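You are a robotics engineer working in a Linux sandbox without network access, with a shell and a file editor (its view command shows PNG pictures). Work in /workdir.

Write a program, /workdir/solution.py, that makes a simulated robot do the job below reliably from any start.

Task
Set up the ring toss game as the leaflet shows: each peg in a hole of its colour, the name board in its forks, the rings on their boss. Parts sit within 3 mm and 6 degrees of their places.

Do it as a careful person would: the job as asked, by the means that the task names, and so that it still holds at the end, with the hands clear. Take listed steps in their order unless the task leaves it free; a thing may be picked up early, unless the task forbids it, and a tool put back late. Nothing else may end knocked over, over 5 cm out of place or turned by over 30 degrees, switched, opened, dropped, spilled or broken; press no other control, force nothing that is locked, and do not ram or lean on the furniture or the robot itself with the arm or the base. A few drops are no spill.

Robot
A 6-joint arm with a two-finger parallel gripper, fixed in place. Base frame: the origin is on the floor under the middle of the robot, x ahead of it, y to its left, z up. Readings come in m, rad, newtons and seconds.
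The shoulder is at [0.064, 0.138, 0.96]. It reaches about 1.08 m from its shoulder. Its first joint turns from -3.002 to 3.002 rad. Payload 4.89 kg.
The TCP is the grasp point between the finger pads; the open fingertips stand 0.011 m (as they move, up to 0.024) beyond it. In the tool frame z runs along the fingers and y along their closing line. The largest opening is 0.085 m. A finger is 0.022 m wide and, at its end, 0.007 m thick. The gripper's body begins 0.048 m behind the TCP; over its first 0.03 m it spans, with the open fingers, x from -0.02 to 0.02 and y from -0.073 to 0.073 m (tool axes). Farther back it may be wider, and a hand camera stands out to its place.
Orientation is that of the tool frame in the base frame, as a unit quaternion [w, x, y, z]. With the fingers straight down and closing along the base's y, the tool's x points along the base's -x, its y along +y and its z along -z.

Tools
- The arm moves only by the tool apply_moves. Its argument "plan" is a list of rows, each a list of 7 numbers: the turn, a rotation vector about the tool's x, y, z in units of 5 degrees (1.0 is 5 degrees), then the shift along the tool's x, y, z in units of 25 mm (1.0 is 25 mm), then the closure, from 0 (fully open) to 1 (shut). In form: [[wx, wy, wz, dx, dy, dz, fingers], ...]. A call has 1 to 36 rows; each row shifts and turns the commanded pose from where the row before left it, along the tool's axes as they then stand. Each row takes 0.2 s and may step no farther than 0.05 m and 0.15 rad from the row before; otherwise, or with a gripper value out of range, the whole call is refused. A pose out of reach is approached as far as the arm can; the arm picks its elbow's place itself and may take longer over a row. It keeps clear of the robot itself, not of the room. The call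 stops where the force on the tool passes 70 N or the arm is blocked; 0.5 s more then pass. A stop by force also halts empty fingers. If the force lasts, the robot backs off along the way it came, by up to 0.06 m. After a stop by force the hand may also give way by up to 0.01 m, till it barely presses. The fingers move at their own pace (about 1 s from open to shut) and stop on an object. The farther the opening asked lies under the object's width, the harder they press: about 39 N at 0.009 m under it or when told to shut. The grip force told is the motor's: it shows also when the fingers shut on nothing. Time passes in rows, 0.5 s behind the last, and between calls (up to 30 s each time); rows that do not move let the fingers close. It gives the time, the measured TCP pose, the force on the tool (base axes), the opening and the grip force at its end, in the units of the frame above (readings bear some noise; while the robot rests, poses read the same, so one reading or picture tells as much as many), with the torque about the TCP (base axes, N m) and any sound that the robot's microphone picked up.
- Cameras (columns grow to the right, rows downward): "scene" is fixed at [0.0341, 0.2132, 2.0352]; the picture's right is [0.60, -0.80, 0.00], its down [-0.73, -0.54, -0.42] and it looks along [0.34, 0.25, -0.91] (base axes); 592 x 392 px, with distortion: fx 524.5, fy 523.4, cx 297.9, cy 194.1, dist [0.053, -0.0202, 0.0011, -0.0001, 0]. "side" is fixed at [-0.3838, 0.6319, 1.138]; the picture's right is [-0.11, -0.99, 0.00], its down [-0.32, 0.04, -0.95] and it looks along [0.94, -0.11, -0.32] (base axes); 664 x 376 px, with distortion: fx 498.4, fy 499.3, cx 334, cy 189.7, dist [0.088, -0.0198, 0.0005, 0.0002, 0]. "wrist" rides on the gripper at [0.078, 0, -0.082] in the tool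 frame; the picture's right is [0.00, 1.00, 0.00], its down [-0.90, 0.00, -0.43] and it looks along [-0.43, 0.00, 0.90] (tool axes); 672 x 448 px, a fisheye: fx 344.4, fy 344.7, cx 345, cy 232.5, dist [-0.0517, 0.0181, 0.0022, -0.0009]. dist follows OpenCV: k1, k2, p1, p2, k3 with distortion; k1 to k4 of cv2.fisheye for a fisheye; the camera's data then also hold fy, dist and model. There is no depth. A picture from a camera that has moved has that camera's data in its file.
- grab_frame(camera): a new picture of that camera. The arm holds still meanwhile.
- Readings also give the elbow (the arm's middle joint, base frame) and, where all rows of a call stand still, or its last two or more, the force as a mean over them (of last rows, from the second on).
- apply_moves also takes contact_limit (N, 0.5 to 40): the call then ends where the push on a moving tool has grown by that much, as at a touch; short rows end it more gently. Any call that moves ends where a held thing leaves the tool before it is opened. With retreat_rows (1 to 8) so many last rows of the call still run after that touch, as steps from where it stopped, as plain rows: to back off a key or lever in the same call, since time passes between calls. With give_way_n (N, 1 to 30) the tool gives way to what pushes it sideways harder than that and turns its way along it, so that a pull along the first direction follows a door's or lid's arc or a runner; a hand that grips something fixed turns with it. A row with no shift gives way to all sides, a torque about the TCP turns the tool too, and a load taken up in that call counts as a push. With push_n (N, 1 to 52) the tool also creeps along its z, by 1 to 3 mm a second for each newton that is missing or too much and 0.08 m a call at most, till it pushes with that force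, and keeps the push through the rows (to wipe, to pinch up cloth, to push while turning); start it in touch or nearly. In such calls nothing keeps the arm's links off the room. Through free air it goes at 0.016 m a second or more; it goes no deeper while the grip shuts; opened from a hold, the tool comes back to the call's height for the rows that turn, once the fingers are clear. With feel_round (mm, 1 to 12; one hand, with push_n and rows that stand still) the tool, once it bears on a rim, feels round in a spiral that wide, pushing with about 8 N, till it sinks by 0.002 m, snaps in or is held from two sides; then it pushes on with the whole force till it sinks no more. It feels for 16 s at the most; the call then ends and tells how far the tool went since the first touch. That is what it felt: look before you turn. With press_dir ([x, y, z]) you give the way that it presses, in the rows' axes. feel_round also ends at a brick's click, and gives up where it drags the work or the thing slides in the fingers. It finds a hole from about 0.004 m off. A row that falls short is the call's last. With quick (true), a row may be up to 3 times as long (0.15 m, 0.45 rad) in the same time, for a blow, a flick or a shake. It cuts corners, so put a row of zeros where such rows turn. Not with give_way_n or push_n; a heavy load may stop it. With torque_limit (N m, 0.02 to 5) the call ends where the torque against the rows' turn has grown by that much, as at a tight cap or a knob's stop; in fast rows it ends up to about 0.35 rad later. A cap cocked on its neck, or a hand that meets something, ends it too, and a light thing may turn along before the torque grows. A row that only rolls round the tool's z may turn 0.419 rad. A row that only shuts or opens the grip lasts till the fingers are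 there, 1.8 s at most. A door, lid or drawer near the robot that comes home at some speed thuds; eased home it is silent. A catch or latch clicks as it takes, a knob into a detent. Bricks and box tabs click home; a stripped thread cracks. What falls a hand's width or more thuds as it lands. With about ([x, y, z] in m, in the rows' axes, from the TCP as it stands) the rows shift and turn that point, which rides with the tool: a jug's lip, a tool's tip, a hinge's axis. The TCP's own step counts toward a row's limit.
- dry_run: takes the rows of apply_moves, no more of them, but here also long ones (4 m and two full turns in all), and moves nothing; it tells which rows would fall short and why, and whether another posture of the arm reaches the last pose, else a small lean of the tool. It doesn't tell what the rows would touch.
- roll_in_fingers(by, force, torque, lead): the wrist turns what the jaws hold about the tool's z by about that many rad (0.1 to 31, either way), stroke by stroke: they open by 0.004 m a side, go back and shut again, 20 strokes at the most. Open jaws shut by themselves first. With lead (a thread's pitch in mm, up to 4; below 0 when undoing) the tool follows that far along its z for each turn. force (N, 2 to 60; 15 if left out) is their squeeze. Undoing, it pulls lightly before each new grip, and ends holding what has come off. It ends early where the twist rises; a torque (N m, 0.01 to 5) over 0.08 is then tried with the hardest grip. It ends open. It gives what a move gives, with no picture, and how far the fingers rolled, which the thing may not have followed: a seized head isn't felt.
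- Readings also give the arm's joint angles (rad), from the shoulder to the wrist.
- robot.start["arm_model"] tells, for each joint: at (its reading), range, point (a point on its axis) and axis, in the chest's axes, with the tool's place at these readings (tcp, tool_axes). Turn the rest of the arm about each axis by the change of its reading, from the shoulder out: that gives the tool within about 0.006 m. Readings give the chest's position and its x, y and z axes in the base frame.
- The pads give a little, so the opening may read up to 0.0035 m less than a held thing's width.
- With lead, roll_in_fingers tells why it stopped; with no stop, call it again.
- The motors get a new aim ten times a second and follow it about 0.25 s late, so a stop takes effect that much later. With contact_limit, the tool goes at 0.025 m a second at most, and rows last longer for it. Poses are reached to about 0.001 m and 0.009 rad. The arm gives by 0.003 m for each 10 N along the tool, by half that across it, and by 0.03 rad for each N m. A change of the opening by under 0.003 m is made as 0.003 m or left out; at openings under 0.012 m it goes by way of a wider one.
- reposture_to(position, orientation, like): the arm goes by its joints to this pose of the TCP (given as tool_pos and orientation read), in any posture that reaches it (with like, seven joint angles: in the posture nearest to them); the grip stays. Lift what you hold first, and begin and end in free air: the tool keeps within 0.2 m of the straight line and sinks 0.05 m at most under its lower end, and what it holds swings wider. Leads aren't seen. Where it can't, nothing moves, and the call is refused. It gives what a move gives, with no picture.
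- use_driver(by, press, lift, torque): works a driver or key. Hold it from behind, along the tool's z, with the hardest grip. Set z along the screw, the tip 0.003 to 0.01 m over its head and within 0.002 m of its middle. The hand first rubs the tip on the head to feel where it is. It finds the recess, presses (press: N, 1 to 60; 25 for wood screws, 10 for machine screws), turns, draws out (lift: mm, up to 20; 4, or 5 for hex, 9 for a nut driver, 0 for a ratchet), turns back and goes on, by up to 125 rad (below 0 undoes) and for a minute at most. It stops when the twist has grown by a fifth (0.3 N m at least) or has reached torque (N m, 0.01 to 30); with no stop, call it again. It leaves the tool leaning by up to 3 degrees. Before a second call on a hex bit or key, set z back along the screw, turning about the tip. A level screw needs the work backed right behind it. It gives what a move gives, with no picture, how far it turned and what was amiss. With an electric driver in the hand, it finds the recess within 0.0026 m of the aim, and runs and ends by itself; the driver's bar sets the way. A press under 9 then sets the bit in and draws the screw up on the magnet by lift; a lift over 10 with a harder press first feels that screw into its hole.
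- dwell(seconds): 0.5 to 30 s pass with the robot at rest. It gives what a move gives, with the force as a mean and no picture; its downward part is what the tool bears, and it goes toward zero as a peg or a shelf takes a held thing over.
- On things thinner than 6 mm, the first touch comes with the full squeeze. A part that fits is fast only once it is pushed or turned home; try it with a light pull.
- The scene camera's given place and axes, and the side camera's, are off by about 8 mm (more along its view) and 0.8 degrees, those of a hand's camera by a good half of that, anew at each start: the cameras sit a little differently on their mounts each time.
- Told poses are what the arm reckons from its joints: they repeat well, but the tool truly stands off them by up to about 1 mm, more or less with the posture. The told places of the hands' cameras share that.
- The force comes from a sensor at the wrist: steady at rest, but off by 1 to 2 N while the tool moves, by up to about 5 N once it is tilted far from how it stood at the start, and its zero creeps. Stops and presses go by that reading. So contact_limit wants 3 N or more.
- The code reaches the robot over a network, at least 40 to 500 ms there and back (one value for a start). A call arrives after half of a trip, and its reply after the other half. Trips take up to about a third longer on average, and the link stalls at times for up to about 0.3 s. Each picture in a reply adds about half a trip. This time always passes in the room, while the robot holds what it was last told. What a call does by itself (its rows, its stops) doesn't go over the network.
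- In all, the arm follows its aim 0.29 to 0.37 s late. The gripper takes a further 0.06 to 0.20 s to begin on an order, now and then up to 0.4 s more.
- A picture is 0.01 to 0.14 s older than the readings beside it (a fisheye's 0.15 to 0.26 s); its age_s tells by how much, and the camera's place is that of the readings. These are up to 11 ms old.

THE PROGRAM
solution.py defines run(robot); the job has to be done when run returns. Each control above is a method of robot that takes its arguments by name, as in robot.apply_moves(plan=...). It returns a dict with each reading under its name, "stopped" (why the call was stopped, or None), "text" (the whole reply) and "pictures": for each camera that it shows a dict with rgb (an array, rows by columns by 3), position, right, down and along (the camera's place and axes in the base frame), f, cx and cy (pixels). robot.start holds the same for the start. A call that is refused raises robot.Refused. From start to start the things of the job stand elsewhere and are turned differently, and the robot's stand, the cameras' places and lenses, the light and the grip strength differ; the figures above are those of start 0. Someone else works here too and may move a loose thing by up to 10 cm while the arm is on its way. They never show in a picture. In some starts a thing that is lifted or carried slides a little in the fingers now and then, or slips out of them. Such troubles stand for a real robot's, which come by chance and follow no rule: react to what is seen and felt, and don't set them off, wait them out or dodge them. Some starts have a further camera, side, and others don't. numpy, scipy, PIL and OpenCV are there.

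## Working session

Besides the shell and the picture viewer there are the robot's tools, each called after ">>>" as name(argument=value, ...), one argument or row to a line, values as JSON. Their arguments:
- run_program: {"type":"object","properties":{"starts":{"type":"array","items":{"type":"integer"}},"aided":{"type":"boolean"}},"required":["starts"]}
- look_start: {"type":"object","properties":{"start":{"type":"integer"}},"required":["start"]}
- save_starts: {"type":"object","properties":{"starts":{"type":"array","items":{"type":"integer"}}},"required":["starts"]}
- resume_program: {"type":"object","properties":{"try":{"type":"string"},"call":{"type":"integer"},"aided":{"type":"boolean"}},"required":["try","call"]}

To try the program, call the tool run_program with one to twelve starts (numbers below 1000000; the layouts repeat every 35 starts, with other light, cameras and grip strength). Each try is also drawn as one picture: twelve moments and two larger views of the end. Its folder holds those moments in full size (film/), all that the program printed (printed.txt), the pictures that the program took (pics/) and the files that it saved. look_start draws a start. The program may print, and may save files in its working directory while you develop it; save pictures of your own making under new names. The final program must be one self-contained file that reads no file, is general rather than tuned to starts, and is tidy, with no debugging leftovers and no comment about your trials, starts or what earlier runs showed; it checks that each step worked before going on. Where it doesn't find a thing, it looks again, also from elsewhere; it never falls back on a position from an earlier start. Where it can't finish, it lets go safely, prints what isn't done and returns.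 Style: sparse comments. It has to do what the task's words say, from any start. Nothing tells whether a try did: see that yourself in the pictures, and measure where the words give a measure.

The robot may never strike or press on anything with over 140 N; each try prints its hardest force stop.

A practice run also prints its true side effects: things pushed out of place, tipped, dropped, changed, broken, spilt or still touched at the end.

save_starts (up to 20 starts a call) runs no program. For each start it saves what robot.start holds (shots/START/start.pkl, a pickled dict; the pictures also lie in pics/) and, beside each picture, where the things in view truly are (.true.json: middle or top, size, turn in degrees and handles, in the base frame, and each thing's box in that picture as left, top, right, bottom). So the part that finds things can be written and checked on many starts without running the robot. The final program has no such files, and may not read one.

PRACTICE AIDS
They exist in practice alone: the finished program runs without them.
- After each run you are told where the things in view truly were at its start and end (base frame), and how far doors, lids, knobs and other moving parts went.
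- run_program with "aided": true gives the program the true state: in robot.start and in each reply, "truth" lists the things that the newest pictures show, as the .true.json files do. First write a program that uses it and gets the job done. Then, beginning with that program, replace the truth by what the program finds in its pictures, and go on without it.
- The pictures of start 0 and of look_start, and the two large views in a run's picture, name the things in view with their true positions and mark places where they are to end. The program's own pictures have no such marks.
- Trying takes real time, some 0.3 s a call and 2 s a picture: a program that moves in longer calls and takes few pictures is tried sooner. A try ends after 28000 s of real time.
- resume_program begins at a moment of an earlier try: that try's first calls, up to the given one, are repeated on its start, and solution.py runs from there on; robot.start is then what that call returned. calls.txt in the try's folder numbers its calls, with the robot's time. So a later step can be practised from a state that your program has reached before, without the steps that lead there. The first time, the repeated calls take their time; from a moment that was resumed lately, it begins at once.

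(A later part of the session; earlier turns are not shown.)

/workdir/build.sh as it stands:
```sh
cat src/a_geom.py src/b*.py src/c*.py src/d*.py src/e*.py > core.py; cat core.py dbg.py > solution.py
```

```bash
cd /workdir && sed -i "s/t=o\['time_s'\]/t=job.arm.reading['time_s']/" dbg.py && sh build.sh && cat src/b2_view.py src/b3_fit.py
```

```text
# ---------------------------------------------------------------- pictures

def ramp(x, a, b):
    return np.clip((x - a) / (b - a), 0, 1)


# hues (degrees), least saturation at either end of them, most saturation, least value, channel mix for edges
PAINTS = {"red": ((-20, 14), (0.42, 0.55), 2, 0.1, (1, -1, 0)),
          "orange": ((15, 36), (0.66, 0.56), 2, 0.5, (1, -0.3, -0.7)),
          "yellow": ((33, 64), (0.74, 0.38), 2, 0.25, (0.3, 0.7, -1)),
          "green": ((62, 180), (0.36, 0.28), 2, 0.07, (-1, 1, 0)),
          "blue": ((195, 255), (0.28, 0.28), 2, 0.08, (-1, 0, 1)),
          "white": ((-70, 310), (-1, -1), 0.21, 0.3, (-0.7, 0, 1)),
          "brown": ((12, 33), (0.2, 0.2), 0.72, 0.1, (0.5, -1, 0))}
VIVID = ("red", "orange", "yellow", "green", "blue")


class View:
    def __init__(self, picture, mount=None, hand=()):
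        self.rgb = np.asarray(picture["rgb"], np.float32)
        self.told = frame(picture["position"], np.c_[picture["right"], picture["down"], picture["along"]])
        self.focal = np.array([picture["f"], picture.get("fy", picture["f"])])
        self.middle = np.array([picture["cx"], picture["cy"]])
        self.k = np.r_[picture.get("dist", ()), np.zeros(5)]
        self.fisheye = picture.get("model") == "fisheye"
        self.hand = list(hand)
        self.maps = {}
        self.remount(np.eye(4) if mount is None else mount)

    def remount(self, mount):
        self.pose = self.told @ mount
        self.eye = self.pose[:3, 3]

    def seen_from(self, T):
        """The same picture with its camera given in the frame T, and nothing taken as hidden."""
        view = copy.copy(self)
        view.told, view.hand = invert(T) @ self.pose, []
        view.remount(np.eye(4))
        return view

    def project(self, points):
        q, k = (points - self.eye) @ self.pose[:3, :3], self.k
        r = np.hypot(q[..., 0], q[..., 1]) + 1e-12
        if self.fisheye:
            t = np.minimum(np.arctan2(r, q[..., 2]), 1.5)
            s = t * t
            xy = q[..., :2] * (t * (1 + s * (k[0] + s * (k[1] + s * (k[2] + s * k[3])))) / r)[..., None]
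        else:
            depth = np.maximum(q[..., 2], r / 1.2)
            x, y = q[..., 0] / depth, q[..., 1] / depth
            s = x * x + y * y
            g = 1 + s * (k[0] + s * (k[1] + s * k[4]))
            xy = np.stack([x * g + 2 * k[2] * x * y + k[3] * (s + 2 * x * x),
                           y * g + k[2] * (s + 2 * y * y) + 2 * k[3] * x * y], -1)
        return xy * self.focal + self.middle

    def rays(self, pixels):
        xy = (np.asarray(pixels, float) - self.middle) / self.focal
        if self.fisheye:
            xy = cv2.fisheye.undistortPoints(xy[:, None], np.eye(3), self.k[:4])
        else:
            xy = cv2.undistortPoints(xy[:, None], np.eye(3), self.k[:5])
        return unit(np.c_[xy[:, 0], np.ones(len(xy))]) @ self.pose[:3, :3].T

    def inside(self, pixels, border=4):
        height, width = self.rgb.shape[:2]
        u, v = pixels[..., 0], pixels[..., 1]
        ok = (u > border) & (v > border) & (u < width - 1 - border) & (v < height - 1 - border)
        return ok & (np.linalg.norm((pixels - self.middle) / self.focal, axis=-1) < 0.93)

    def sees(self, points, others=(), colour=None):
        """Whether each point is in plain view, and not seen against something else of its colour."""
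        ok = self.inside(self.project(points))
        depths = np.linalg.norm(points - self.eye, axis=1)
        rays = (points - self.eye) / depths[:, None]
        for solids, margin in ((self.hand, 1.5 * MM), (others, -0.5 * MM)):
            for solid in solids:
                middle = solid.centre[:3, 3] - self.eye
                near = ok & (middle @ middle - (rays @ middle) ** 2 < (solid.radius + 3 * MM) ** 2)
                if near.any():
                    alike = colour is not None and solid.colour == colour
                    entry = solid.entry(self.eye, rays[near], 1.5 * MM if alike else margin)
                    ok[near] = np.isinf(entry) if alike else entry > depths[near]
        return ok

    @staticmethod
    def sample(image, pixels):
        flat = pixels.reshape(-1, 2).astype(np.float32)
        if not len(flat):
            return np.zeros(pixels.shape[:-1] + image.shape[2:])
        padded = np.vstack([flat, np.zeros((-len(flat) % 512, 2), np.float32)]).reshape(-1, 512, 2)
        out = cv2.remap(image, padded, None, cv2.INTER_LINEAR).reshape((-1,) + image.shape[2:])
        return out[:len(flat)].reshape(pixels.shape[:-1] + image.shape[2:])

    def map(self, kind, colour=None):
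        if (kind, colour) not in self.maps:
            self.maps[kind, colour] = getattr(self, "make_" + kind)(colour).astype(np.float32)
        return self.maps[kind, colour]

    def make_hsv(self, _):
        return cv2.cvtColor(cv2.GaussianBlur(self.rgb, (0, 0), 0.7) / 255, cv2.COLOR_RGB2HSV)

    def make_paint(self, colour):
        """From 0 to 1, how surely each pixel has this colour."""
        hue, saturation, value = cv2.split(self.map("hsv"))
        (low, high), least, most, darkest, _ = PAINTS[colour]
        hue = (hue + 60) % 360 - 60
        vividness = np.minimum(saturation - np.interp(hue, (low, high), least), most - saturation)
        return (ramp(np.minimum(hue - low, high - hue), -2.5, 2.5) * ramp(vividness, -0.06, 0.06)
                * ramp(value, 0.75 * darkest, 1.25 * darkest))

    def make_contrast(self, colour):
        return cv2.GaussianBlur(self.rgb @ np.array(PAINTS[colour][4], np.float32), (0, 0), 0.6)

    def make_depth(self, colour):
        """How many pixels deep each pixel lies in a patch of this colour."""
        mask = cv2.morphologyEx((self.map("paint", colour) > 0.5).astype(np.uint8), cv2.MORPH_CLOSE, np.ones((3, 3)))
        return cv2.distanceTransform(mask, cv2.DIST_L2, 5)

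    def make_painted(self, _):
        return cv2.dilate(np.max([self.map("paint", colour) for colour in VIVID], 0), np.ones((3, 3)))


# ---------------------------------------------------------------- fitting outlines

def outline(view, shape, T, spacing):
    """Points on the shape's outline (own frame), their outward normals in the picture, and their colours."""
    hulls = []
    for _, vertices in shape.pieces:
        pixels = view.project(carry(T, vertices))
        order = cv2.convexHull(pixels.astype(np.float32), returnPoints=False)[:, 0]
        hulls.append((vertices[order], pixels[order]))
    points, normals, colours = [], [], []
    for (colour, _), (vertices, pixels) in zip(shape.pieces, hulls):
        run = np.r_[0, np.cumsum(np.linalg.norm(np.roll(pixels, -1, 0) - pixels, axis=1))]
        at = np.arange(spacing / 2, run[-1], spacing)
        i = np.searchsorted(run, at) - 1
        along = np.roll(vertices, -1, 0)[i] - vertices[i]
        p = vertices[i] + along * ((at - run[i]) / (run[i + 1] - run[i]))[:, None]
        uv = view.project(carry(T, p))
        tangent = unit(view.project(carry(T, p + 1e-4 * unit(along))) - uv)
        n = np.c_[tangent[:, 1], -tangent[:, 0]]
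        keep = np.ones(len(p), bool)
        for _, other in hulls:
            if other is not pixels and shape is not BOARD:
                side = unit(np.roll(other, -1, 0) - other)
                offset = (uv + 2 * n)[:, None] - other
                keep &= (offset[..., 0] * side[:, 1] - offset[..., 1] * side[:, 0]).max(1) > 0
        points.append(p[keep])
        normals.append(n[keep])
        colours += [colour] * keep.sum()
    return np.vstack(points), np.vstack(normals), np.array(colours)


def edge_strength(view, colour, line):
    """Along each line of half-pixel steps, how strongly the colour ends there."""
    level = view.sample(view.map("contrast", colour), line)
    paint = view.sample(view.map("paint", colour), line)
    drop = level[:, 4:-6] - level[:, 6:-4]
    within, beyond = np.maximum(paint[:, :-10], paint[:, 2:-8]), np.minimum(paint[:, 10:], paint[:, 8:-2])
    return drop, drop * (within > 0.4) * ((beyond < 0.6) | (colour not in VIVID)) * (drop > 3)


class Edges:
    """The colour edges that one view shows near a shape's outline."""

    def __init__(self, view, shape, T, reach, others=(), spacing=3.0):
        self.view = view
        points, normals, colours = outline(view, shape, T, spacing)
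        seen = view.sees(carry(T, points), others, None if shape is BOARD else shape.colour)
        points, normals, colours = points[seen], normals[seen], colours[seen]
        pixels = view.project(carry(T, points))
        steps = np.arange(-reach - 3, reach + 3.1, 0.5)
        offsets = np.full(len(points), np.nan)
        for colour in set(colours):
            rows = np.flatnonzero(colours == colour)
            drop, strength = edge_strength(view, colour, pixels[rows, None] + steps[:, None] * normals[rows, None])
            peak = (drop[:, 1:-1] >= drop[:, :-2]) & (drop[:, 1:-1] > drop[:, 2:])
            rating = strength[:, 1:-1] * peak / (1 + (steps[6:-6] / reach) ** 2)
            best, row = rating.argmax(1), np.arange(len(rows))
            a, b, c = (drop[row, best + i] for i in range(3))
            fine = 0.25 * (a - c) / np.minimum(a - 2 * b + c, -1e-6)
            offsets[rows] = np.where(rating[row, best] > 0, steps[6 + best] + fine, np.nan)
        found = np.isfinite(offsets)
        self.expected = len(points)
        self.points, self.normals, self.offsets = points[found], normals[found], offsets[found]
        self.pixels = pixels[found] + self.offsets[:, None] * self.normals

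    def misses(self, T):
        return ((self.view.project(carry(T, self.points)) - self.pixels) * self.normals).sum(1)


FREE = (0, 1, 2, 3, 4, 5)
UPRIGHT = (0, 1, 2, 5)
SLIDING = (0, 1, 5)
BETWEEN_PADS = (0, 2, 4)


def nudge(T, pivot, motion):
    """T shifted and turned about a point of its own, along the base axes."""
    centre = carry(T, pivot)
    return shift(*centre + motion[:3]) @ turn(*motion[3:]) @ shift(*-centre) @ T


def solve(residuals, count, scale, damping, rounds=6):
    """Robust damped Gauss-Newton from zero."""
    x = np.zeros(count)
    for _ in range(rounds):
        r = residuals(x)
        J = np.stack([(residuals(x + 1e-5 * e) - r) / 1e-5 for e in np.eye(count)], 1)
        w = 1 / (1 + (r / scale) ** 2)
        x -= np.linalg.solve((J.T * w) @ J + np.diag(damping), (J.T * w) @ r + damping * x)
    return x


def fit(views, shape, T, free=FREE, others=(), reaches=(6, 3, 2), stiffness=1.0):
    """Moves the shape till its outline lies on the edges that the views show."""
    pivot = np.vstack([v for _, v in shape.pieces]).mean(0)
    basis = np.eye(6)[:, list(free)]
    damping = stiffness * np.array([1e5, 1e5, 1e5, 1e2, 1e2, 1e2])[list(free)]
    for reach in reaches:
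        found = [e for e in (Edges(v, shape, T, reach, others) for v in views) if len(e.points) > 3]
        if not found:
            break

        def residuals(x):
            moved = nudge(T, pivot, basis @ x)
            return np.concatenate([e.misses(moved) for e in found])

        T = nudge(T, pivot, basis @ solve(residuals, len(free), reach / 3, damping, 3))
    return T


def agreement(views, shape, T, others=(), tolerance=1.2):
    """For each view, how many outline points it should show and how well edges back them."""
    found = [Edges(v, shape, T, 3, others) for v in views]
    backed = [np.exp(-0.5 * (e.offsets / tolerance) ** 2).sum() for e in found]
    return np.array([e.expected for e in found]), np.array(backed)


def quality(views, shape, T, others=(), tolerance=1.2):
    expected, backed = agreement(views, shape, T, others, tolerance)
    return backed.sum() / (expected.sum() + 10)


# ---------------------------------------------------------------- finding the board

def search_board(view, heights, around, span):
    """The board's pose that best matches the coloured discs, and about how many of them it matches."""
    cell = 5 * MM
    axis = np.arange(-span, span, cell)
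    r = np.hypot(*np.mgrid[-7:8, -7:8]) * cell / MM
    disc, halo = (r > 8) & (r < 19), (r > 26) & (r < 34)
    kernel = (disc / disc.sum() - halo / halo.sum()).astype(np.float32)
    best = (0.0, None)
    for z in heights:
        grid = np.stack(np.meshgrid(around[0] + axis, around[1] + axis, [z + BOARD_TOP]), -1)[:, :, 0]
        pixels = view.project(grid)
        maps = {c: np.pad(np.maximum(cv2.filter2D(view.sample(view.map("paint", c), pixels), -1, kernel), 0), 32)
                for c in PEGS}
        if sum(m.max() for m in maps.values()) * 3 < best[0]:
            continue
        for yaw in np.radians(np.arange(0, 360, 3)):
            cells = np.rint(carry(turn(z=yaw), [(x, y, 0) for _, x, y in HOLES]) * MM / cell).astype(int) + 32
            total = sum(maps[c][v:v + len(axis), u:u + len(axis)] for (c, _, _), (u, v, _) in zip(HOLES, cells))
            v, u = np.unravel_index(total.argmax(), total.shape)
            if total[v, u] > best[0]:
                best = (total[v, u], shift(*grid[v, u, :2], z) @ turn(z=yaw))
    return best


def calibrate(sightings, board):
    """The wrist camera's error of place and the board's pose, from the discs' edges in several views."""
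    def unpack(x):
        return shift(*x[:3]) @ turn(*x[3:6]), nudge(board, np.zeros(3), np.r_[x[6:9], 0, 0, x[9]])

    def residuals(x):
        mount, T = unpack(x)
        for edges in sightings:
            edges.view.remount(mount)
        return np.concatenate([edges.misses(T) + x[10] for edges in sightings])

    x = solve(residuals, 11, 3.0, np.r_[[1e4] * 3, [1e4] * 3, [1.0] * 5], 10)
    return (*unpack(x), np.percentile(np.abs(residuals(x)), 85))
```

```bash
cd /workdir && cat src/b4_find.py src/b5_world.py; cat viz.py
```

```text
# ---------------------------------------------------------------- finding the rack, tray, leaflet and name board

def hunt(views, face, colour, guess, spread, others=()):
    """The pose near the guess at which the face's border best parts this colour from what lies round it."""
    random = np.random.default_rng(0)
    inner = np.vstack([face.border(d * MM) for d in (3, 9)])
    outer = np.vstack([face.border(-d * MM) for d in (6, 16)])

    def rate(motions):
        turns = Rotation.from_rotvec(motions[:, 3:]).as_matrix() @ guess[:3, :3]
        inside, outside = (np.einsum("nij,pj->npi", turns, p) + (guess[:3, 3] + motions[:, :3])[:, None]
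                           for p in (inner, outer))
        total, count = np.zeros(len(motions)), np.full(len(motions), 0.5 * len(inner) * len(views))
        for view in views:
            a, b = view.project(inside), view.project(outside)
            seen = view.sees(inside.reshape(-1, 3), others).reshape(a.shape[:2]) & view.inside(b)
            seen &= view.sample(view.map("painted"), b) < 0.5
            step = view.sample(view.map("contrast", colour), a) - view.sample(view.map("contrast", colour), b)
            total += (seen * np.clip(step / 15, 0, 1) * view.sample(view.map("paint", colour), a)).sum(1)
            count += seen.sum(1)
        return total / count

    spread = np.array(spread, float)
    motions = random.uniform(-1, 1, (2000, 6)) * spread
    for scale in (0.1, 0.06, 0.035, 0.02, 0.01):
        best = motions[np.argsort(-rate(motions))[:25]]
        motions = np.vstack([best, np.repeat(best, 12, 0) + random.normal(size=(300, 6)) * spread * scale])
    return nudge(guess, np.zeros(3), motions[rate(motions).argmax()])


# ---------------------------------------------------------------- finding pegs, forks and rings

def solidity(views, shape, points, others):
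    """From 0 to 1, how well each point fits the inside of such a part in all views."""
    yes, count = np.zeros(len(points)), np.full(len(points), 0.7)
    for view in views:
        pixels = view.project(points)
        radius = shape.girth * view.focal[0] / np.linalg.norm(points - view.eye, axis=1)
        depth = np.minimum(view.sample(view.map("depth", shape.colour), pixels) / (0.8 * radius), 1)
        covered = (depth == 0) & (view.sample(view.map("painted"), pixels) > 0.5)
        tells = view.sees(points, others, shape.colour) & ~covered
        yes += tells * depth
        count += tells * np.where(depth > 0, 1, 2)
    return yes / count


def seeds(views, shape, spot, others):
    """Points round a spot on the table that may lie inside a part of this shape."""
    points = [np.zeros((0, 3))]
    heights = spot[2] + np.arange(shape.girth, 0.1, 3 * MM)
    for view in views:
        depth = view.map("depth", shape.colour)
        v, u = np.nonzero((depth > 2) & (depth >= cv2.dilate(depth, np.ones((3, 3))) - 0.6))
        if len(u):
            rays = view.rays(np.c_[u, v][::len(u) // 1200 + 1])
            rays = rays[rays[:, 2] < -0.35]
            points.append((view.eye + rays * ((heights[:, None] - view.eye[2]) / rays[:, 2])[..., None]).reshape(-1, 3))
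    points = np.vstack(points)
    points = points[np.linalg.norm((points - spot)[:, :2], axis=1) < 0.2]
    points = points[np.unique(np.rint(points / (3 * MM)), axis=0, return_index=True)[1]]
    rating = solidity(views, shape, points, others)
    order = np.argsort(-rating)[:2000]
    return points[order[rating[order] > 0.4]]


def attitudes(shape):
    around = np.radians(np.arange(0, 360, 15))
    if shape is RING:
        return [turn(z=a) @ turn(x=x, y=y) for a in around for x, y in ((0, 0), (0.35, 0), (-0.35, 0), (0, 0.35))]
    return [np.eye(4)] + [turn(z=a) @ turn(y=np.radians(t)) for t in (20, 40, 55, 72, 90) for a in around]


def guesses(views, shape, spot, others):
    """Rough poses of parts that the views show and the others don't explain, the likeliest first."""
    points, turns = seeds(views, shape, spot, others), attitudes(shape)
    if not len(points):
        return
    cores = points[:, None, None] + [carry(R, shape.core - shape.core[0]) for R in turns]
    keys = np.rint(cores.reshape(-1, 3) / (2 * MM)).astype(np.int64) @ (1, 1 << 20, 1 << 40)
    cells, index = np.unique(keys, return_index=True, return_inverse=True)[1:]
    values = solidity(views, shape, cores.reshape(-1, 3)[cells], others)[index].reshape(cores.shape[:3])
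    rating = (2 * values.mean(2) + values.min(2)) / 3 * (cores[..., 2].min(2) > spot[2] + 2 * MM)
    while rating.max() > 0.25:
        i, j = np.unravel_index(rating.argmax(), rating.shape)
        T = shift(*points[i]) @ turns[j] @ shift(*-shape.core[0])
        yield T
        rating[(shape.solids[0].at(T).gap(cores.reshape(-1, 3)).reshape(values.shape) < 3 * MM).all(2)] = 0


def tenon_evidence(views, T, others):
    """How clearly the views show both sides of a tenon where this pose has it."""
    total, count = 0.0, 1.0
    axis = carry(T, [(0, 0, z * MM) for z in (3, 5, 7, 9)])
    for view in views:
        if view.sees(axis, others).all():
            side = np.cross(T[:3, 2], unit(axis[1] - view.eye))
            weight = np.linalg.norm(side) ** 2
            across = np.array([-8, -7, -3, -2, 2, 3, 7, 8])[:, None] * MM * unit(side)
            grey = np.log(view.sample(view.rgb, view.project(axis[:, None] + across)).mean((0, 2)) + 10)
            out_a, in_a, in_b, out_b = grey.reshape(4, 2).mean(1)
            total += weight * np.clip(min(abs(in_a - out_a), abs(in_b - out_b)) / 0.15, 0, 1)
            count += weight
    return total / count


def slot_evidence(views, T, others):
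    """How much the fork's slot differs from the faces beside it."""
    faces = [((s, 0, 0), [(10 * s, 0, z) for z in (57, 62, 67)], [(10 * s, 0, z) for z in (35, 40, 45)])
             for s in (1, -1)]
    faces.append(((0, 0, 1), [(x, 0, 75) for x in (-3, 0, 3)], [(0, y, 75) for y in (-8.5, 8.5)]))
    total, count = 0.0, 1.0
    for view, (normal, slot, face) in itertools.product(views, faces):
        slot, face = carry(T, np.array(slot) * MM), carry(T, np.array(face) * MM)
        facing = unit(view.eye - slot[1]) @ T[:3, :3] @ normal
        if facing > 0.25 and view.sees(np.vstack([slot, face]), others).all():
            inner, outer = (view.sample(view.rgb, view.project(p))[:, 1].mean() + 5 for p in (slot, face))
            total += facing * np.clip(abs(np.log(outer / inner)) / 0.4, 0, 1)
            count += facing
    return total / count


def merit(views, shape, T, others):
    value = quality(views, shape, T, others, 0.6)
    if shape is FORK:
        value += 0.15 * slot_evidence(views, T, others)
    if shape.length:
        value += 0.2 * (tenon_evidence(views, T, others) if lean(T) > 0.5 else 0.5) + 0.1 * T[2, 2]
    return value


def flipped(shape, T):
    return T @ shift(z=TENON + shape.length) @ turn(x=np.pi)


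def squared(shape, T):
    """The pose set upright or lying level where it nearly is; a round part's y-axis is made level."""
    pivot, axis = shape.core.mean(0) * (0, 0, 1), T[:3, 2]
    if lean(T) < 0.09:
        return shift(*carry(T, pivot)) @ turn(z=heading(T)) @ shift(*-pivot)
    flat = abs(axis[2]) < 0.12
    axis = unit(axis * (1, 1, not flat))
    y = unit(np.cross(UP, axis))
    out = frame(carry(T, pivot), np.c_[np.cross(y, axis), y, axis]) @ shift(*-pivot)
    if shape in (FORK, SIGN):
        roll = heading(invert(out) @ T)
        out = out @ turn(z=roll - wrap(roll, np.pi / 2) * (flat or abs(wrap(roll, np.pi / 2)) < 0.15))
    return out


def refine(views, shape, T, others):
    for reaches in ((6, 3), (3,)):
        T = squared(shape, fit(views, shape, T, FREE, others, reaches))
    return fit(views, shape, T, UPRIGHT, others, (2,))


def best_variant(views, shape, T, others):
    """Tries the ways round that look alike from afar."""
    ways = [T]
    if shape.length and lean(T) > 0.5:
        ways.append(flipped(shape, T))
    if shape is FORK:
        ways = [way @ turn(z=a) for way in ways for a in np.arange(0, np.pi, np.pi / (2 if lean(T) > 0.5 else 4))]
    ways = [refine(views, shape, way, others) for way in ways]
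    return max(ways, key=lambda way: merit(views, shape, way, others))


def painted_share(views, points, colour, others):
    """How many looks at the points show this colour, and how many don't."""
    yes = count = 0.0
    for view in views:
        values = view.sample(view.map("paint", colour), view.project(points[view.sees(points, others, colour)]))
        yes, count = yes + values.sum(), count + len(values)
    return yes, count - yes


def backed_by(views, shape, T, others):
    expected, backed = agreement(views, shape, T, others)
    yes, no = painted_share(views, carry(T, shape.core), shape.colour, others)
    showing = (backed > np.maximum(0.35 * expected, 8)).sum()
    return backed.sum() > 0.5 * expected.sum() and showing >= min(2, len(views)) and yes >= 1.5 * no


def in_hand(view, shape, held, down):
    """Where the part now sits between the pads, from a view in the tool frame."""
    def rate(T):
        expected, backed = agreement([view], shape, T, (), 1.5)
        return backed[0] - 0.35 * expected[0]

    aside = shift(y=np.clip((fit([view], shape, held, (1,), (), (5, 3)) - held)[1, 3], -MM, MM))
    down = unit(down * (1, 0, 1) + (0, 0, 0.01))
    slid = max((shift(*down * s * MM) @ aside @ held for s in np.arange(-6, 44, 1.5)), key=rate)
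    if rate(slid) < rate(aside @ held) + 6:
        slid = aside @ held
    pivot = shift(z=finger_reach(2 * shape.girth) - 12 * MM)
    turned = max((pivot @ turn(y=a) @ invert(pivot) @ T for T in (slid, aside @ held)
                  for a in np.arange(-0.9, 0.95, 0.1)), key=rate)
    turned = fit([view], shape, turned, BETWEEN_PADS, (), (6, 4, 2), 3)
    return invert(aside) @ (turned if rate(turned) > 1.3 * max(rate(slid), 0) + 15 else slid)


# ---------------------------------------------------------------- what is where

class Thing:
    def __init__(self, shape, pose):
        self.shape, self.pose = shape, pose

    @property
    def middle(self):
        return carry(self.pose, self.shape.solids[0].centre[:3, 3])


class World:
    def __init__(self, board):
        self.fixtures = {BOARD: board, LEAFLET: board @ BEHIND_BOARD}
        self.located = set()
        self.parts = []

    @property
    def board(self):
        return self.fixtures[BOARD]

    @property
    def table(self):
        return self.board[2, 3]

    def solids(self, *skip):
        things = [part for part in self.parts if part not in skip]
        things += [Thing(shape, pose) for shape, pose in self.fixtures.items() if shape not in skip]
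        return [TABLE.at(self.board)] + [solid for thing in things for solid in thing.shape.at(thing.pose)]

    def sits_at(self, part, place):
        error = invert(self.board @ place) @ part.pose
        turned = part.shape in (FORK, SIGN) and abs(wrap(heading(error), np.pi)) > 0.12
        return np.hypot(*error[:2, 3]) < 5 * MM and abs(error[2, 3]) < 5 * MM and lean(error) < 0.1 and not turned

    def placed(self, part):
        return any(self.sits_at(part, place) for place in part.shape.places)

    def of(self, shape):
        return [part for part in self.parts if part.shape is shape]

    def vacancies(self, shape):
        return [self.board @ place for place in shape.places
                if not any(self.sits_at(part, place) for part in self.of(shape))]

    def settled(self, shape, T, others):
        """The pose raised or lowered a little onto what is under it; None where it floats or sinks in."""
        skin = carry(T, shape.skin)
        if 0.1 < lean(T) and abs(T[2, 2]) > 0.01:
            return T if abs(gaps(skin, others).min()) < 4 * MM else None
        subsets = [skin[shape.skin[:, 2] > TENON - MM]] * bool(shape.length and lean(T) < 0.1) + [skin]
        for points in subsets:
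            down = np.tile(-UP, (len(points), 1))
            drops = np.min([solid.entry(points + 6 * MM * UP, down) for solid in others], 0) - 6 * MM
            drop = drops[drops > -5 * MM].min(initial=1)
            if abs(drop) < 5 * MM and np.mean(drops < -5 * MM) < 0.2:
                return lift(T, -drop)
        return None

    def move_board(self, pose):
        motion = pose @ invert(self.board)
        for part in [part for part in self.parts if self.placed(part)]:
            part.pose = motion @ part.pose
        self.fixtures[BOARD] = pose

    def track_board(self, views, closely):
        """Follows the board; tells whether it had been moved."""
        others = self.solids(BOARD) + BOARD.at(self.board)[1:3]
        expected, backed = agreement(views, BOARD, self.board, others, 2.5)
        moved, T = backed.sum() < 0.3 * expected.sum(), self.board
        if expected.sum() < 100 or not (moved or closely):
            return False
        if moved:
            score, T = max((search_board(v, [self.table], T[:2, 3], 0.35) for v in views), key=lambda found: found[0])
            if score < 1.5:
                return False
            T, others = fit(views, BOARD, T, SLIDING, (), (12, 6), 0.01), ()
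        T = fit(views, BOARD, T, SLIDING, others, (4, 2), 30)
        if quality(views, BOARD, T, others) < 0.4:
            return False
        self.move_board(T)
        return moved

    def track_fixture(self, shape, views, spot):
        others, face = self.solids(shape)[1:], shape.solids[0]

        def rating(T):
            expected, backed = agreement(views, shape, T, others, 2.5)
            yes, no = painted_share(views, carry(T, face.border(7 * MM)), shape.colour, others)
            return min((backed.sum() + 20) / (expected.sum() + 50), (yes + 2) / (yes + no + 4)), expected.sum()

        guess = self.fixtures.get(shape, shift(*spot[:2], self.table) @ turn(z=heading(self.board)))
        views = [v for v in views if face.at(guess).gap(v.eye[None])[0] < 0.4]
        if not views or face.at(guess).gap(spot[None])[0] > 0.2:
            return
        before, evidence = rating(guess) if shape in self.located else (0, np.inf)
        if before > 0.45 or evidence < 200:
            return
        T = hunt(views, face, shape.colour, guess, (0.13, 0.13, 0, 0, 0, 0.35))
        T = fit(views, shape, T, SLIDING, others, (8, 4, 2))
        after, evidence = rating(T)
        if after > max(0.5, before + 0.15) and evidence > 200:
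            self.fixtures[shape] = T
            self.located.add(shape)

    def fitted(self, views, shape, guess, others):
        """The pose near the guess that the views back, or None."""
        views = views_of(views, carry(guess, shape.core[0]))
        if len(views) < 2:
            return None
        if shape is SIGN:
            T = hunt(views, SIGN.solids[0], "white", guess, (0.02, 0.02, 0.005, 0, 0, 0.08))
            T = fit(views, SIGN, T, UPRIGHT, others, (6, 3, 2))
            return T if backed_by(views, SIGN, T, others) else None
        T = best_variant(views, shape, guess, others)
        return self.settled(shape, T, others) if backed_by(views, shape, T, others) else None

    def find(self, views, shape, spot):
        others, found = self.solids(), []
        if shape is SIGN:
            rough = [self.fixtures[base] @ place for base, place in ((BOARD, SIGN.places[0]), (TRAY, CLIPS))
                     if base in self.fixtures]
        else:
            rough = itertools.islice(guesses(views, shape, np.r_[spot[:2], self.table], others), 6)
        for guess in rough:
            T = self.fitted(views, shape, guess, others)
            if T is not None:
                found.append((quality(views, shape, T, others), T))
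                if found[-1][0] > 0.75:
                    break
        return max(found, key=lambda entry: entry[0])[1] if found else None

    def refit(self, views, part):
        others = self.solids(part)
        before = quality(views, part.shape, part.pose, others)
        if self.placed(part) and before > 0.55:
            return
        T = self.fitted(views, part.shape, part.pose, others)
        if T is not None and (not self.placed(part) or quality(views, part.shape, T, others) > before + 0.25):
            part.pose = T

    def update(self, views, spot, radius):
        """Brings what lies round the spot in line with the views."""
        self.track_board(views, np.linalg.norm((spot - self.board[:3, 3])[:2]) < 0.12)
        for shape in (RACK, TRAY, LEAFLET):
            self.track_fixture(shape, views, spot)
        for part in list(self.parts):
            near, others = views_of(views, part.middle), self.solids(part)
            yes, no = painted_share(near, carry(part.pose, part.shape.core), part.shape.colour, others)
            if no > max(yes, 3):
                self.parts.remove(part)
        for shape in STEPS:
            while len(self.of(shape)) < len(shape.places) and (T := self.find(views, shape, spot)) is not None:
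                self.parts.append(Thing(shape, T))
        for part in self.parts:
            if np.linalg.norm((part.middle - spot)[:2]) < radius:
                self.refit(views, part)


def views_of(views, point):
    return [v for v in views if np.linalg.norm(v.eye - point) < 0.45 and v.sees(point[None])[0]]


from core import *
def crop(v,P,half=45,k=4,shape=None,T=None,others=(),paint=None,reach=3):
    c=np.rint(v.project(np.array(P))).astype(int); 
    src=v.rgb[...,::-1] if paint is None else np.dstack([v.map('paint',paint)*255]*3)
    M=np.array([[k,0,-(c[0]-half)*k],[0,k,-(c[1]-half)*k]],float)
    im=cv2.warpAffine(np.clip(src,0,255).astype(np.uint8),M,(2*half*k,2*half*k),flags=cv2.INTER_CUBIC)
    f=lambda uv:tuple(int(x) for x in np.rint((uv-c+half)*k))
    if T is not None:
        p,n,_=outline(v,shape,T,3); W=carry(T,p); ok=v.sees(W,others)
        for uv,o in zip(v.project(W),ok): cv2.circle(im,f(uv),1,(255,255,255) if o else (0,0,0),-1)
        for uv in Edges(v,shape,T,reach,others).pixels: cv2.circle(im,f(uv),1,(255,0,255),-1)
    return im
def classes(v):
    o=v.rgb[...,::-1]*0.35
    for c,b in dict(red=(0,0,255),orange=(0,140,255),yellow=(0,255,255),green=(0,255,0),blue=(255,60,0)).items():
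        a=v.map('paint',c)[...,None]; o=o*(1-a)+a*np.array(b)
    return o.astype(np.uint8)
```

>>> run_program(
  starts=[0,1],
  aided=true,
)

```text
start 0: the program ran to its end; ended at 1115 s after 458 calls; force stops 0; side effects: none; picture: runs/012_start0/film.png
truly, at the start (base frame, m): ring toss board middle [0.457, 0.528, 0.754], turned -48.0 degrees; yellow peg middle [0.325, 0.714, 0.768], turned -45.0 degrees; blue peg middle [0.36, 0.75, 0.775], turned -45.0 degrees; red peg middle [0.353, 0.847, 0.728], turned 122.0 degrees; red peg middle [0.254, 0.714, 0.76], turned -45.0 degrees; yellow peg middle [0.29, 0.75, 0.768], turned -45.0 degrees; blue peg middle [0.325, 0.785, 0.775], turned -45.0 degrees; blue peg middle [0.29, 0.82, 0.775], turned -45.0 degrees; red peg middle [0.227, 0.812, 0.752], turned -125.0 degrees; yellow peg middle [0.254, 0.785, 0.768], turned -45.0 degrees; green fork post middle [0.686, 0.375, 0.766], turned -45.0 degrees; green fork post middle [0.757, 0.304, 0.766], turned -45.0 degrees; name board middle [0.774, 0.393, 0.758], turned -45.0 degrees; orange ring middle [0.611, 0.347, 0.734], turned -45.0 degrees; orange ring middle [0.67, 0.288, 0.734], turned -45.0 degrees; orange ring middle [0.728, 0.229, 0.734], turned -45.0 degrees
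truly, at the end (base frame, m): ring toss board middle [0.457, 0.528, 0.754], turned -48.0 degrees; yellow peg middle [0.426, 0.547, 0.77], turned -79.0 degrees; blue peg middle [0.48, 0.595, 0.777], turned -82.0 degrees; red peg middle [0.53, 0.539, 0.762], turned 146.0 degrees; red peg middle [0.376, 0.603, 0.762], turned -55.0 degrees; yellow peg middle [0.43, 0.65, 0.77], turned -81.0 degrees; blue peg middle [0.476, 0.491, 0.777], turned -79.0 degrees; blue peg middle [0.323, 0.555, 0.777], turned -51.0 degrees; red peg middle [0.373, 0.498, 0.762], turned -151.0 degrees; yellow peg middle [0.424, 0.443, 0.77], turned -78.0 degrees; green fork post middle [0.571, 0.569, 0.767], turned -48.0 degrees; green fork post middle [0.464, 0.689, 0.767], turned -48.0 degrees; name board middle [0.518, 0.629, 0.798], turned -48.0 degrees; orange ring middle [0.477, 0.387, 0.75], turned 25.0 degrees; orange ring middle [0.477, 0.386, 0.762], turned 28.0 degrees; orange ring middle [0.477, 0.386, 0.774], turned 12.0 degrees
Trying again: there is no clear way.
The game is set up.
real 1342s cpu 62s pics 127

start 1: the program ran to its end; ended at 1240 s after 482 calls; force stops 0; side effects: none; picture: runs/012_start1/film.png
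truly, at the start (base frame, m): ring toss board middle [0.293, 0.568, 0.754], turned -43.0 degrees; yellow peg middle [0.148, 0.75, 0.768], turned -45.0 degrees; blue peg middle [0.184, 0.785, 0.775], turned -45.0 degrees; red peg middle [-0.007, 0.789, 0.752], turned -49.0 degrees; red peg middle [0.109, 0.664, 0.752], turned 104.0 degrees; yellow peg middle [0.113, 0.785, 0.768], turned -45.0 degrees; blue peg middle [0.148, 0.82, 0.775], turned -45.0 degrees; blue peg middle [0.113, 0.856, 0.775], turned -45.0 degrees; red peg middle [0.187, 0.729, 0.728], turned -40.0 degrees; yellow peg middle [0.078, 0.82, 0.768], turned -45.0 degrees; green fork post middle [0.481, 0.438, 0.765], turned 175.0 degrees; green fork post middle [0.58, 0.34, 0.766], turned -45.0 degrees; name board middle [0.597, 0.428, 0.758], turned -45.0 degrees; orange ring middle [0.434, 0.382, 0.734], turned -45.0 degrees; orange ring middle [0.493, 0.323, 0.734], turned -45.0 degrees; orange ring middle [0.551, 0.265, 0.734], turned -45.0 degrees
truly, at the end (base frame, m): ring toss board middle [0.293, 0.568, 0.754], turned -43.0 degrees; yellow peg middle [0.266, 0.481, 0.77], turned -74.0 degrees; blue peg middle [0.315, 0.533, 0.777], turned -78.0 degrees; red peg middle [0.364, 0.586, 0.762], turned -83.0 degrees; red peg middle [0.206, 0.636, 0.762], turned 95.0 degrees; yellow peg middle [0.26, 0.585, 0.77], turned -65.0 degrees; blue peg middle [0.156, 0.584, 0.777], turned -66.0 degrees; blue peg middle [0.31, 0.636, 0.777], turned -75.0 degrees; red peg middle [0.211, 0.532, 0.762], turned -90.0 degrees; yellow peg middle [0.255, 0.688, 0.77], turned -75.0 degrees; green fork post middle [0.402, 0.618, 0.767], turned 137.0 degrees; green fork post middle [0.286, 0.728, 0.767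], turned -43.0 degrees; name board middle [0.344, 0.672, 0.798], turned -43.0 degrees; orange ring middle [0.324, 0.428, 0.75], turned -51.0 degrees; orange ring middle [0.323, 0.428, 0.774], turned 15.0 degrees; orange ring middle [0.324, 0.43, 0.762], turned -1.0 degrees
Trying again: a ring slipped out of the fingers.
The game is set up.
real 1448s cpu 70s pics 134
```

```bash
cd /workdir; cat runs/012_start0/trace.txt; echo; cat runs/012_start1/trace.txt; ls runs/012_start1 runs/012_start1/film
```

```text
33 #7 calibration 6 0.35 [0.98 6.6 -0.79] [458.0 527.2 719.7]
82 #15 survey [2 1 3 3 3 3] 3
102 #17 take fork 20.0 36.0 0.00 0.00 0.00 0.00
123 #19   in hand [0.00 -0.00 0.00] 0.00
123 #19 put place 0.26 0.00
126 #20   in hand [0.00 -0.00 0.00] 0.00
132 #20 stopped stopped in row 17: the force on the tool changed by as much as was asked; the commanded po
132 #20   touch place -0.70
148 #22 take fork 20.0 36.0 0.00 0.00 0.00 0.01
165 #24   in hand [0.00 -0.00 0.00] 0.00
165 #24 put place 0.12 0.01
172 #25   in hand [0.00 -0.00 0.00] 0.00
180 #25 stopped stopped in row 27: the force on the tool changed by as much as was asked; the commanded po
180 #25   touch place -0.60
213 #30 take name board 8.0 24.0 0.00 0.00 0 0.19
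240 #32   in hand [0.00 -0.00 0.00] 0.00
240 #32 put place 0.04 0.12
246 #33   in hand [0.02 -0.00 3.00] 0.00
253 #33 stopped stopped in row 20: the force on the tool changed by as much as was asked; the commanded po
253 #33   touch place -4.1
296 #38 take blue peg 16.0 32.0 0.00 0.00 0.00 0.02
316 #40   in hand [0.00 -0.00 0.00] 0.00
316 #40 put place 0.33 0.00
319 #41   in hand [0.00 0.00 0.00] 0.00
325 #41 stopped stopped in row 17: the force on the tool changed by as much as was asked; the commanded po
325 #41   touch place -0.40
339 #43 take blue peg 16.0 32.0 0.00 0.00 0.00 0.01
359 #45   in hand [0.00 -0.00 0.00] 0.00
359 #45 put place 0.00 0.00
365 #46   in hand [0.00 0.00 0.00] 0.00
373 #46 stopped stopped in row 24: the force on the tool changed by as much as was asked; the commanded po
373 #46   touch place -0.40
387 #48 take blue peg 16.0 32.0 0.00 0.00 0.00 0.00
407 #50   in hand [0.00 -0.00 0.00] 0.00
407 #50 put place 0.07 0.00
413 #51   in hand [0.00 -0.00 0.00] 0.00
420 #51 stopped stopped in row 27: the force on the tool changed by as much as was asked; the commanded po
422 #51 stopped stopped in row 5: the force on the tool changed by as much as was asked; the commanded pos
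422 #51   touch place 0.30
465 #56 take yellow peg 16.0 32.0 0.00 0.00 0.00 0.01
485 #58   in hand [-0.00 -0.00 3.00] 0.00
485 #58 put place 0.01 0.00
489 #59   in hand [0.00 -0.00 0.00] 0.00
496 #59 stopped stopped in row 18: the force on the tool changed by as much as was asked; the commanded po
496 #59   touch place -3.7
510 #61 take yellow peg 16.0 32.0 0.00 0.00 0.00 0.01
529 #63   in hand [0.01 0.00 3.00] 0.00
529 #63 put place 0.16 0.00
532 #64   in hand [0.00 0.00 0.00] 0.00
539 #64 stopped stopped in row 18: the force on the tool changed by as much as was asked; the commanded po
539 #64   touch place -3.4
552 #66 take yellow peg 16.0 32.0 0.00 0.00 0.00 0.00
573 #68   in hand [0.00 0.00 3.00] 0.00
573 #68 put place 0.00 0.00
579 #69   in hand [0.00 0.00 0.00] 0.00
586 #69 stopped stopped in row 24: the force on the tool changed by as much as was asked; the commanded po
586 #69   touch place -3.4
620 #74 take red peg 16.0 32.0 0.00 0.00 0.00 0.00
640 #76   in hand [0.01 -0.00 3.00] 0.00
640 #76 put place 0.16 0.00
643 #77   in hand [0.00 0.00 0.00] 0.00
649 #77 stopped stopped in row 15: the force on the tool changed by as much as was asked; the commanded po
651 #77 stopped stopped in row 5: the force on the tool changed by as much as was asked; the commanded pos
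651 #77   touch place -3.4
665 #79 take red peg 16.0 32.0 0.00 0.00 0.10 0.00
686 #81   in hand [0.00 -0.00 3.00] 0.00
686 #81 put place 0.01 0.00
692 #82   in hand [0.00 -0.00 0.00] 0.00
702 #82 stopped stopped in row 34: the force on the tool changed by as much as was asked; the commanded po
702 #82   touch place -3.1
728 #86 take red peg 16.0 32.0 90.0 0.00 0.40 0.50
754 #88   in hand [-0.00 -0.00 1.50] 0.00
754 #88 put rest 0.11 3.3
758 #89   in hand [0.00 -0.00 0.00] 0.00
764 #89 stopped stopped in row 17: the force on the tool changed by as much as was asked; the commanded po
764 #89   touch rest -1.00
788 #93 take red peg 16.0 32.0 90.0 15.0 1.00 0.80
808 #95   in hand [0.00 -0.00 0.00] 0.00
808 #95 put place 74.8 2.01
808 #95 >> Trying again: there is no clear way.
824 #95 stopped stopped in row 12: the force on the tool changed by as much as was asked; the commanded po
849 #99 take red peg 16.0 32.0 90.0 15.0 1.00 0.52
872 #101   in hand [0.00 -0.00 0.00] 0.00
872 #101 put place 75.1 2.01
881 #102   in hand [0.00 -0.00 0.00] 0.00
889 #102 stopped stopped in row 30: the force on the tool changed by as much as was asked; the commanded po
891 #102 stopped stopped in row 4: the force on the tool changed by as much as was asked; the commanded pos
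892 #102 stopped stopped in row 4: the force on the tool changed by as much as was asked; the commanded pos
892 #102   touch place -0.22
942 #107 take ring 69.0 85.0 0.00 0.00 0.30 0.49
968 #109   in hand [0.02 0.00 0.76] -0.40
968 #109 put place 0.29 0.15
974 #110   in hand [0.00 -0.00 0.00] 0.00
980 #110 stopped stopped in row 20: the force on the tool changed by as much as was asked; the commanded po
980 #110   touch place -0.76
994 #112 take ring 69.0 85.0 0.00 0.00 0.30 0.48
1013 #114   in hand [0.00 -0.00 0.00] 0.00
1013 #114 put place 0.11 0.37
1019 #115   in hand [0.00 0.00 0.00] 0.00
1025 #115 stopped stopped in row 17: the force on the tool changed by as much as was asked; the commanded po
1025 #115   touch place -0.30
1040 #117 take ring 69.0 85.0 0.00 0.00 0.30 0.47
1059 #119   in hand [0.00 -0.00 0.00] 0.00
1059 #119 put place 0.04 0.44
1063 #120   in hand [-0.00 0.00 1.50] 0.00
1069 #120 stopped stopped in row 16: the force on the tool changed by as much as was asked; the commanded po
1069 #120   touch place -0.90
1114 #127 >> The game is set up.
1114 #127 >> real 1342s cpu 62s pics 127

34 #7 calibration 6 0.33 [1.44 -1.04 -6.6] [292.8 567.3 721.1]
91 #15 survey [2 1 3 3 3 3] 3
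109 #17 take fork 20.0 36.0 0.00 0.00 0.00 0.03
131 #19   in hand [0.00 -0.00 0.00] 0.00
131 #19 put place 0.00 0.00
135 #20   in hand [-0.00 0.00 -1.50] 0.00
142 #20 stopped stopped in row 16: the force on the tool changed by as much as was asked; the commanded po
142 #20   touch place 1.50
158 #22 take fork 20.0 36.0 0.00 0.00 0.00 0.00
178 #24   in hand [0.00 -0.00 -1.50] 0.00
178 #24 put place 0.17 0.02
186 #25   in hand [-0.00 0.00 1.50] 0.00
194 #25 stopped stopped in row 27: the force on the tool changed by as much as was asked; the commanded po
194 #25   touch place -0.60
232 #30 take name board 8.0 24.0 0.00 0.00 0 0.17
258 #32   in hand [0.00 -0.00 0.00] 0.00
258 #32 put place 0.21 0.10
265 #33   in hand [0.02 0.00 3.00] 0.00
272 #33 stopped stopped in row 19: the force on the tool changed by as much as was asked; the commanded po
272 #33   touch place -3.9
305 #38 take blue peg 16.0 32.0 0.00 0.00 0.00 0.00
330 #40   in hand [0.00 -0.00 0.00] 0.00
330 #40 put place 0.08 0.00
334 #41   in hand [0.00 -0.00 0.00] 0.00
340 #41 stopped stopped in row 17: the force on the tool changed by as much as was asked; the commanded po
340 #41   touch place -0.60
357 #43 take blue peg 16.0 32.0 0.00 0.00 0.00 0.01
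375 #45   in hand [0.00 -0.00 0.00] 0.00
375 #45 put place 0.09 0.00
381 #46   in hand [0.00 0.00 0.00] 0.00
390 #46 stopped stopped in row 30: the force on the tool changed by as much as was asked; the commanded po
390 #46   touch place -0.60
405 #48 take blue peg 16.0 32.0 0.00 0.00 0.00 0.00
425 #50   in hand [0.00 -0.00 0.00] 0.00
425 #50 put place 0.16 0.00
430 #51   in hand [0.00 -0.00 0.00] 0.00
436 #51 stopped stopped in row 17: the force on the tool changed by as much as was asked; the commanded po
436 #51   touch place -0.80
482 #56 take yellow peg 16.0 32.0 0.00 0.00 0.00 0.00
504 #58   in hand [0.00 0.00 0.00] 0.00
504 #58 put place 0.08 0.00
508 #59   in hand [-0.01 0.00 3.00] 0.00
515 #59 stopped stopped in row 16: the force on the tool changed by as much as was asked; the commanded po
515 #59   touch place -1.30
532 #61 take yellow peg 16.0 32.0 0.00 0.00 0.00 0.00
550 #63   in hand [0.00 0.00 0.00] 0.00
550 #63 put place 0.15 0.00
554 #64   in hand [0.00 -0.00 0.00] 0.00
561 #64 stopped stopped in row 17: the force on the tool changed by as much as was asked; the commanded po
561 #64   touch place -0.80
576 #66 take yellow peg 16.0 32.0 0.00 0.00 0.00 0.00
597 #68   in hand [0.00 0.00 0.00] 0.00
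597 #68 put place 0.01 0.00
601 #69   in hand [0.00 0.00 0.00] 0.00
607 #69 stopped stopped in row 14: the force on the tool changed by as much as was asked; the commanded po
609 #69 stopped stopped in row 6: the force on the tool changed by as much as was asked; the commanded pos
609 #69   touch place -0.50
645 #74 take red peg 16.0 32.0 0.00 0.00 0.10 0.00
668 #76   in hand [0.00 -0.00 0.00] 0.00
668 #76 put place 0.08 0.00
670 #77   in hand [-0.00 -0.00 1.50] 0.00
677 #77 stopped stopped in row 16: the force on the tool changed by as much as was asked; the commanded po
677 #77   touch place -1.40
692 #79 take red peg 16.0 32.0 0.00 0.00 0.10 0.00
713 #81   in hand [0.00 0.00 0.00] 0.00
713 #81 put place 0.15 0.00
721 #82   in hand [0.00 0.00 1.50] 0.00
731 #82 stopped stopped in row 33: the force on the tool changed by as much as was asked; the commanded po
731 #82   touch place -1.50
764 #86 take red peg 64.0 80.0 90.0 15.0 1.75 1.55
799 #88   in hand [-0.38 0.00 1.45] 0.00
799 #88 put rest 0.13 3.1
812 #89 stopped stopped in row 17: the force on the tool changed by as much as was asked; the commanded po
812 #89   touch rest -0.68
864 #97 take red peg 16.0 32.0 90.0 15.0 1.00 0.68
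895 #99   in hand [0.00 0.00 0.00] 0.00
895 #99 put rack 74.8 3.0
900 #100   in hand [0.00 -0.00 0.00] 0.00
907 #100 stopped stopped in row 10: the force on the tool changed by as much as was asked; the commanded po
909 #100 stopped stopped in row 6: the force on the tool changed by as much as was asked; the commanded pos
909 #100   touch rack -0.86
926 #102 take red peg 16.0 32.0 0.00 0.00 0.00 0.00
945 #104   in hand [0.00 -0.00 0.00] 0.00
945 #104 put place 0.08 0.00
951 #105   in hand [0.00 0.00 0.00] 0.00
961 #105 stopped stopped in row 33: the force on the tool changed by as much as was asked; the commanded po
961 #105   touch place -0.80
1001 #110 take ring 69.0 85.0 0.00 0.00 0.30 0.50
1031 #112   in hand [0.00 -0.00 0.00] 0.00
1031 #112 put place 0.16 0.26
1036 #113   in hand [0.00 -0.00 0.00] 0.00
1043 #113 stopped stopped in row 20: the force on the tool changed by as much as was asked; the commanded po
1043 #113   touch place -0.20
1058 #115 take ring 69.0 85.0 0.00 0.00 0.30 0.49
1080 #117   in hand [0.00 -0.00 0.00] 0.00
1080 #117 put place 0.23 0.29
1084 #117 >> Trying again: a ring slipped out of the fingers.
1106 #119 take ring 69.0 85.0 0.00 0.00 0.30 0.47
1131 #121   in hand [0.00 0.00 0.00] 0.00
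1131 #121 put place 0.25 0.32
1137 #122   in hand [0.00 0.00 0.00] 0.00
1144 #122 stopped stopped in row 17: the force on the tool changed by as much as was asked; the commanded po
1144 #122   touch place -0.10
1159 #124 take ring 69.0 85.0 0.00 0.00 0.30 0.47
1179 #126   in hand [0.00 0.00 0.00] 0.00
1179 #126 put place 0.03 0.27
1185 #127   in hand [0.00 0.00 0.00] 0.00
1191 #127 stopped stopped in row 17: the force on the tool changed by as much as was asked; the commanded po
1191 #127   touch place -1.00
1238 #134 >> The game is set up.
1238 #134 >> real 1448s cpu 70s pics 134
runs/012_start1:
calls.txt
film
film.png
log.pkl
pics
printed.txt
solution.py
trace.txt

runs/012_start1/film:
00_0s.png
01_44s.png
02_104s.png
03_152s.png
04_219s.png
05_306s.png
06_381s.png
07_536s.png
08_744s.png
09_926s.png
10_1086s.png
11_1240s.png
```

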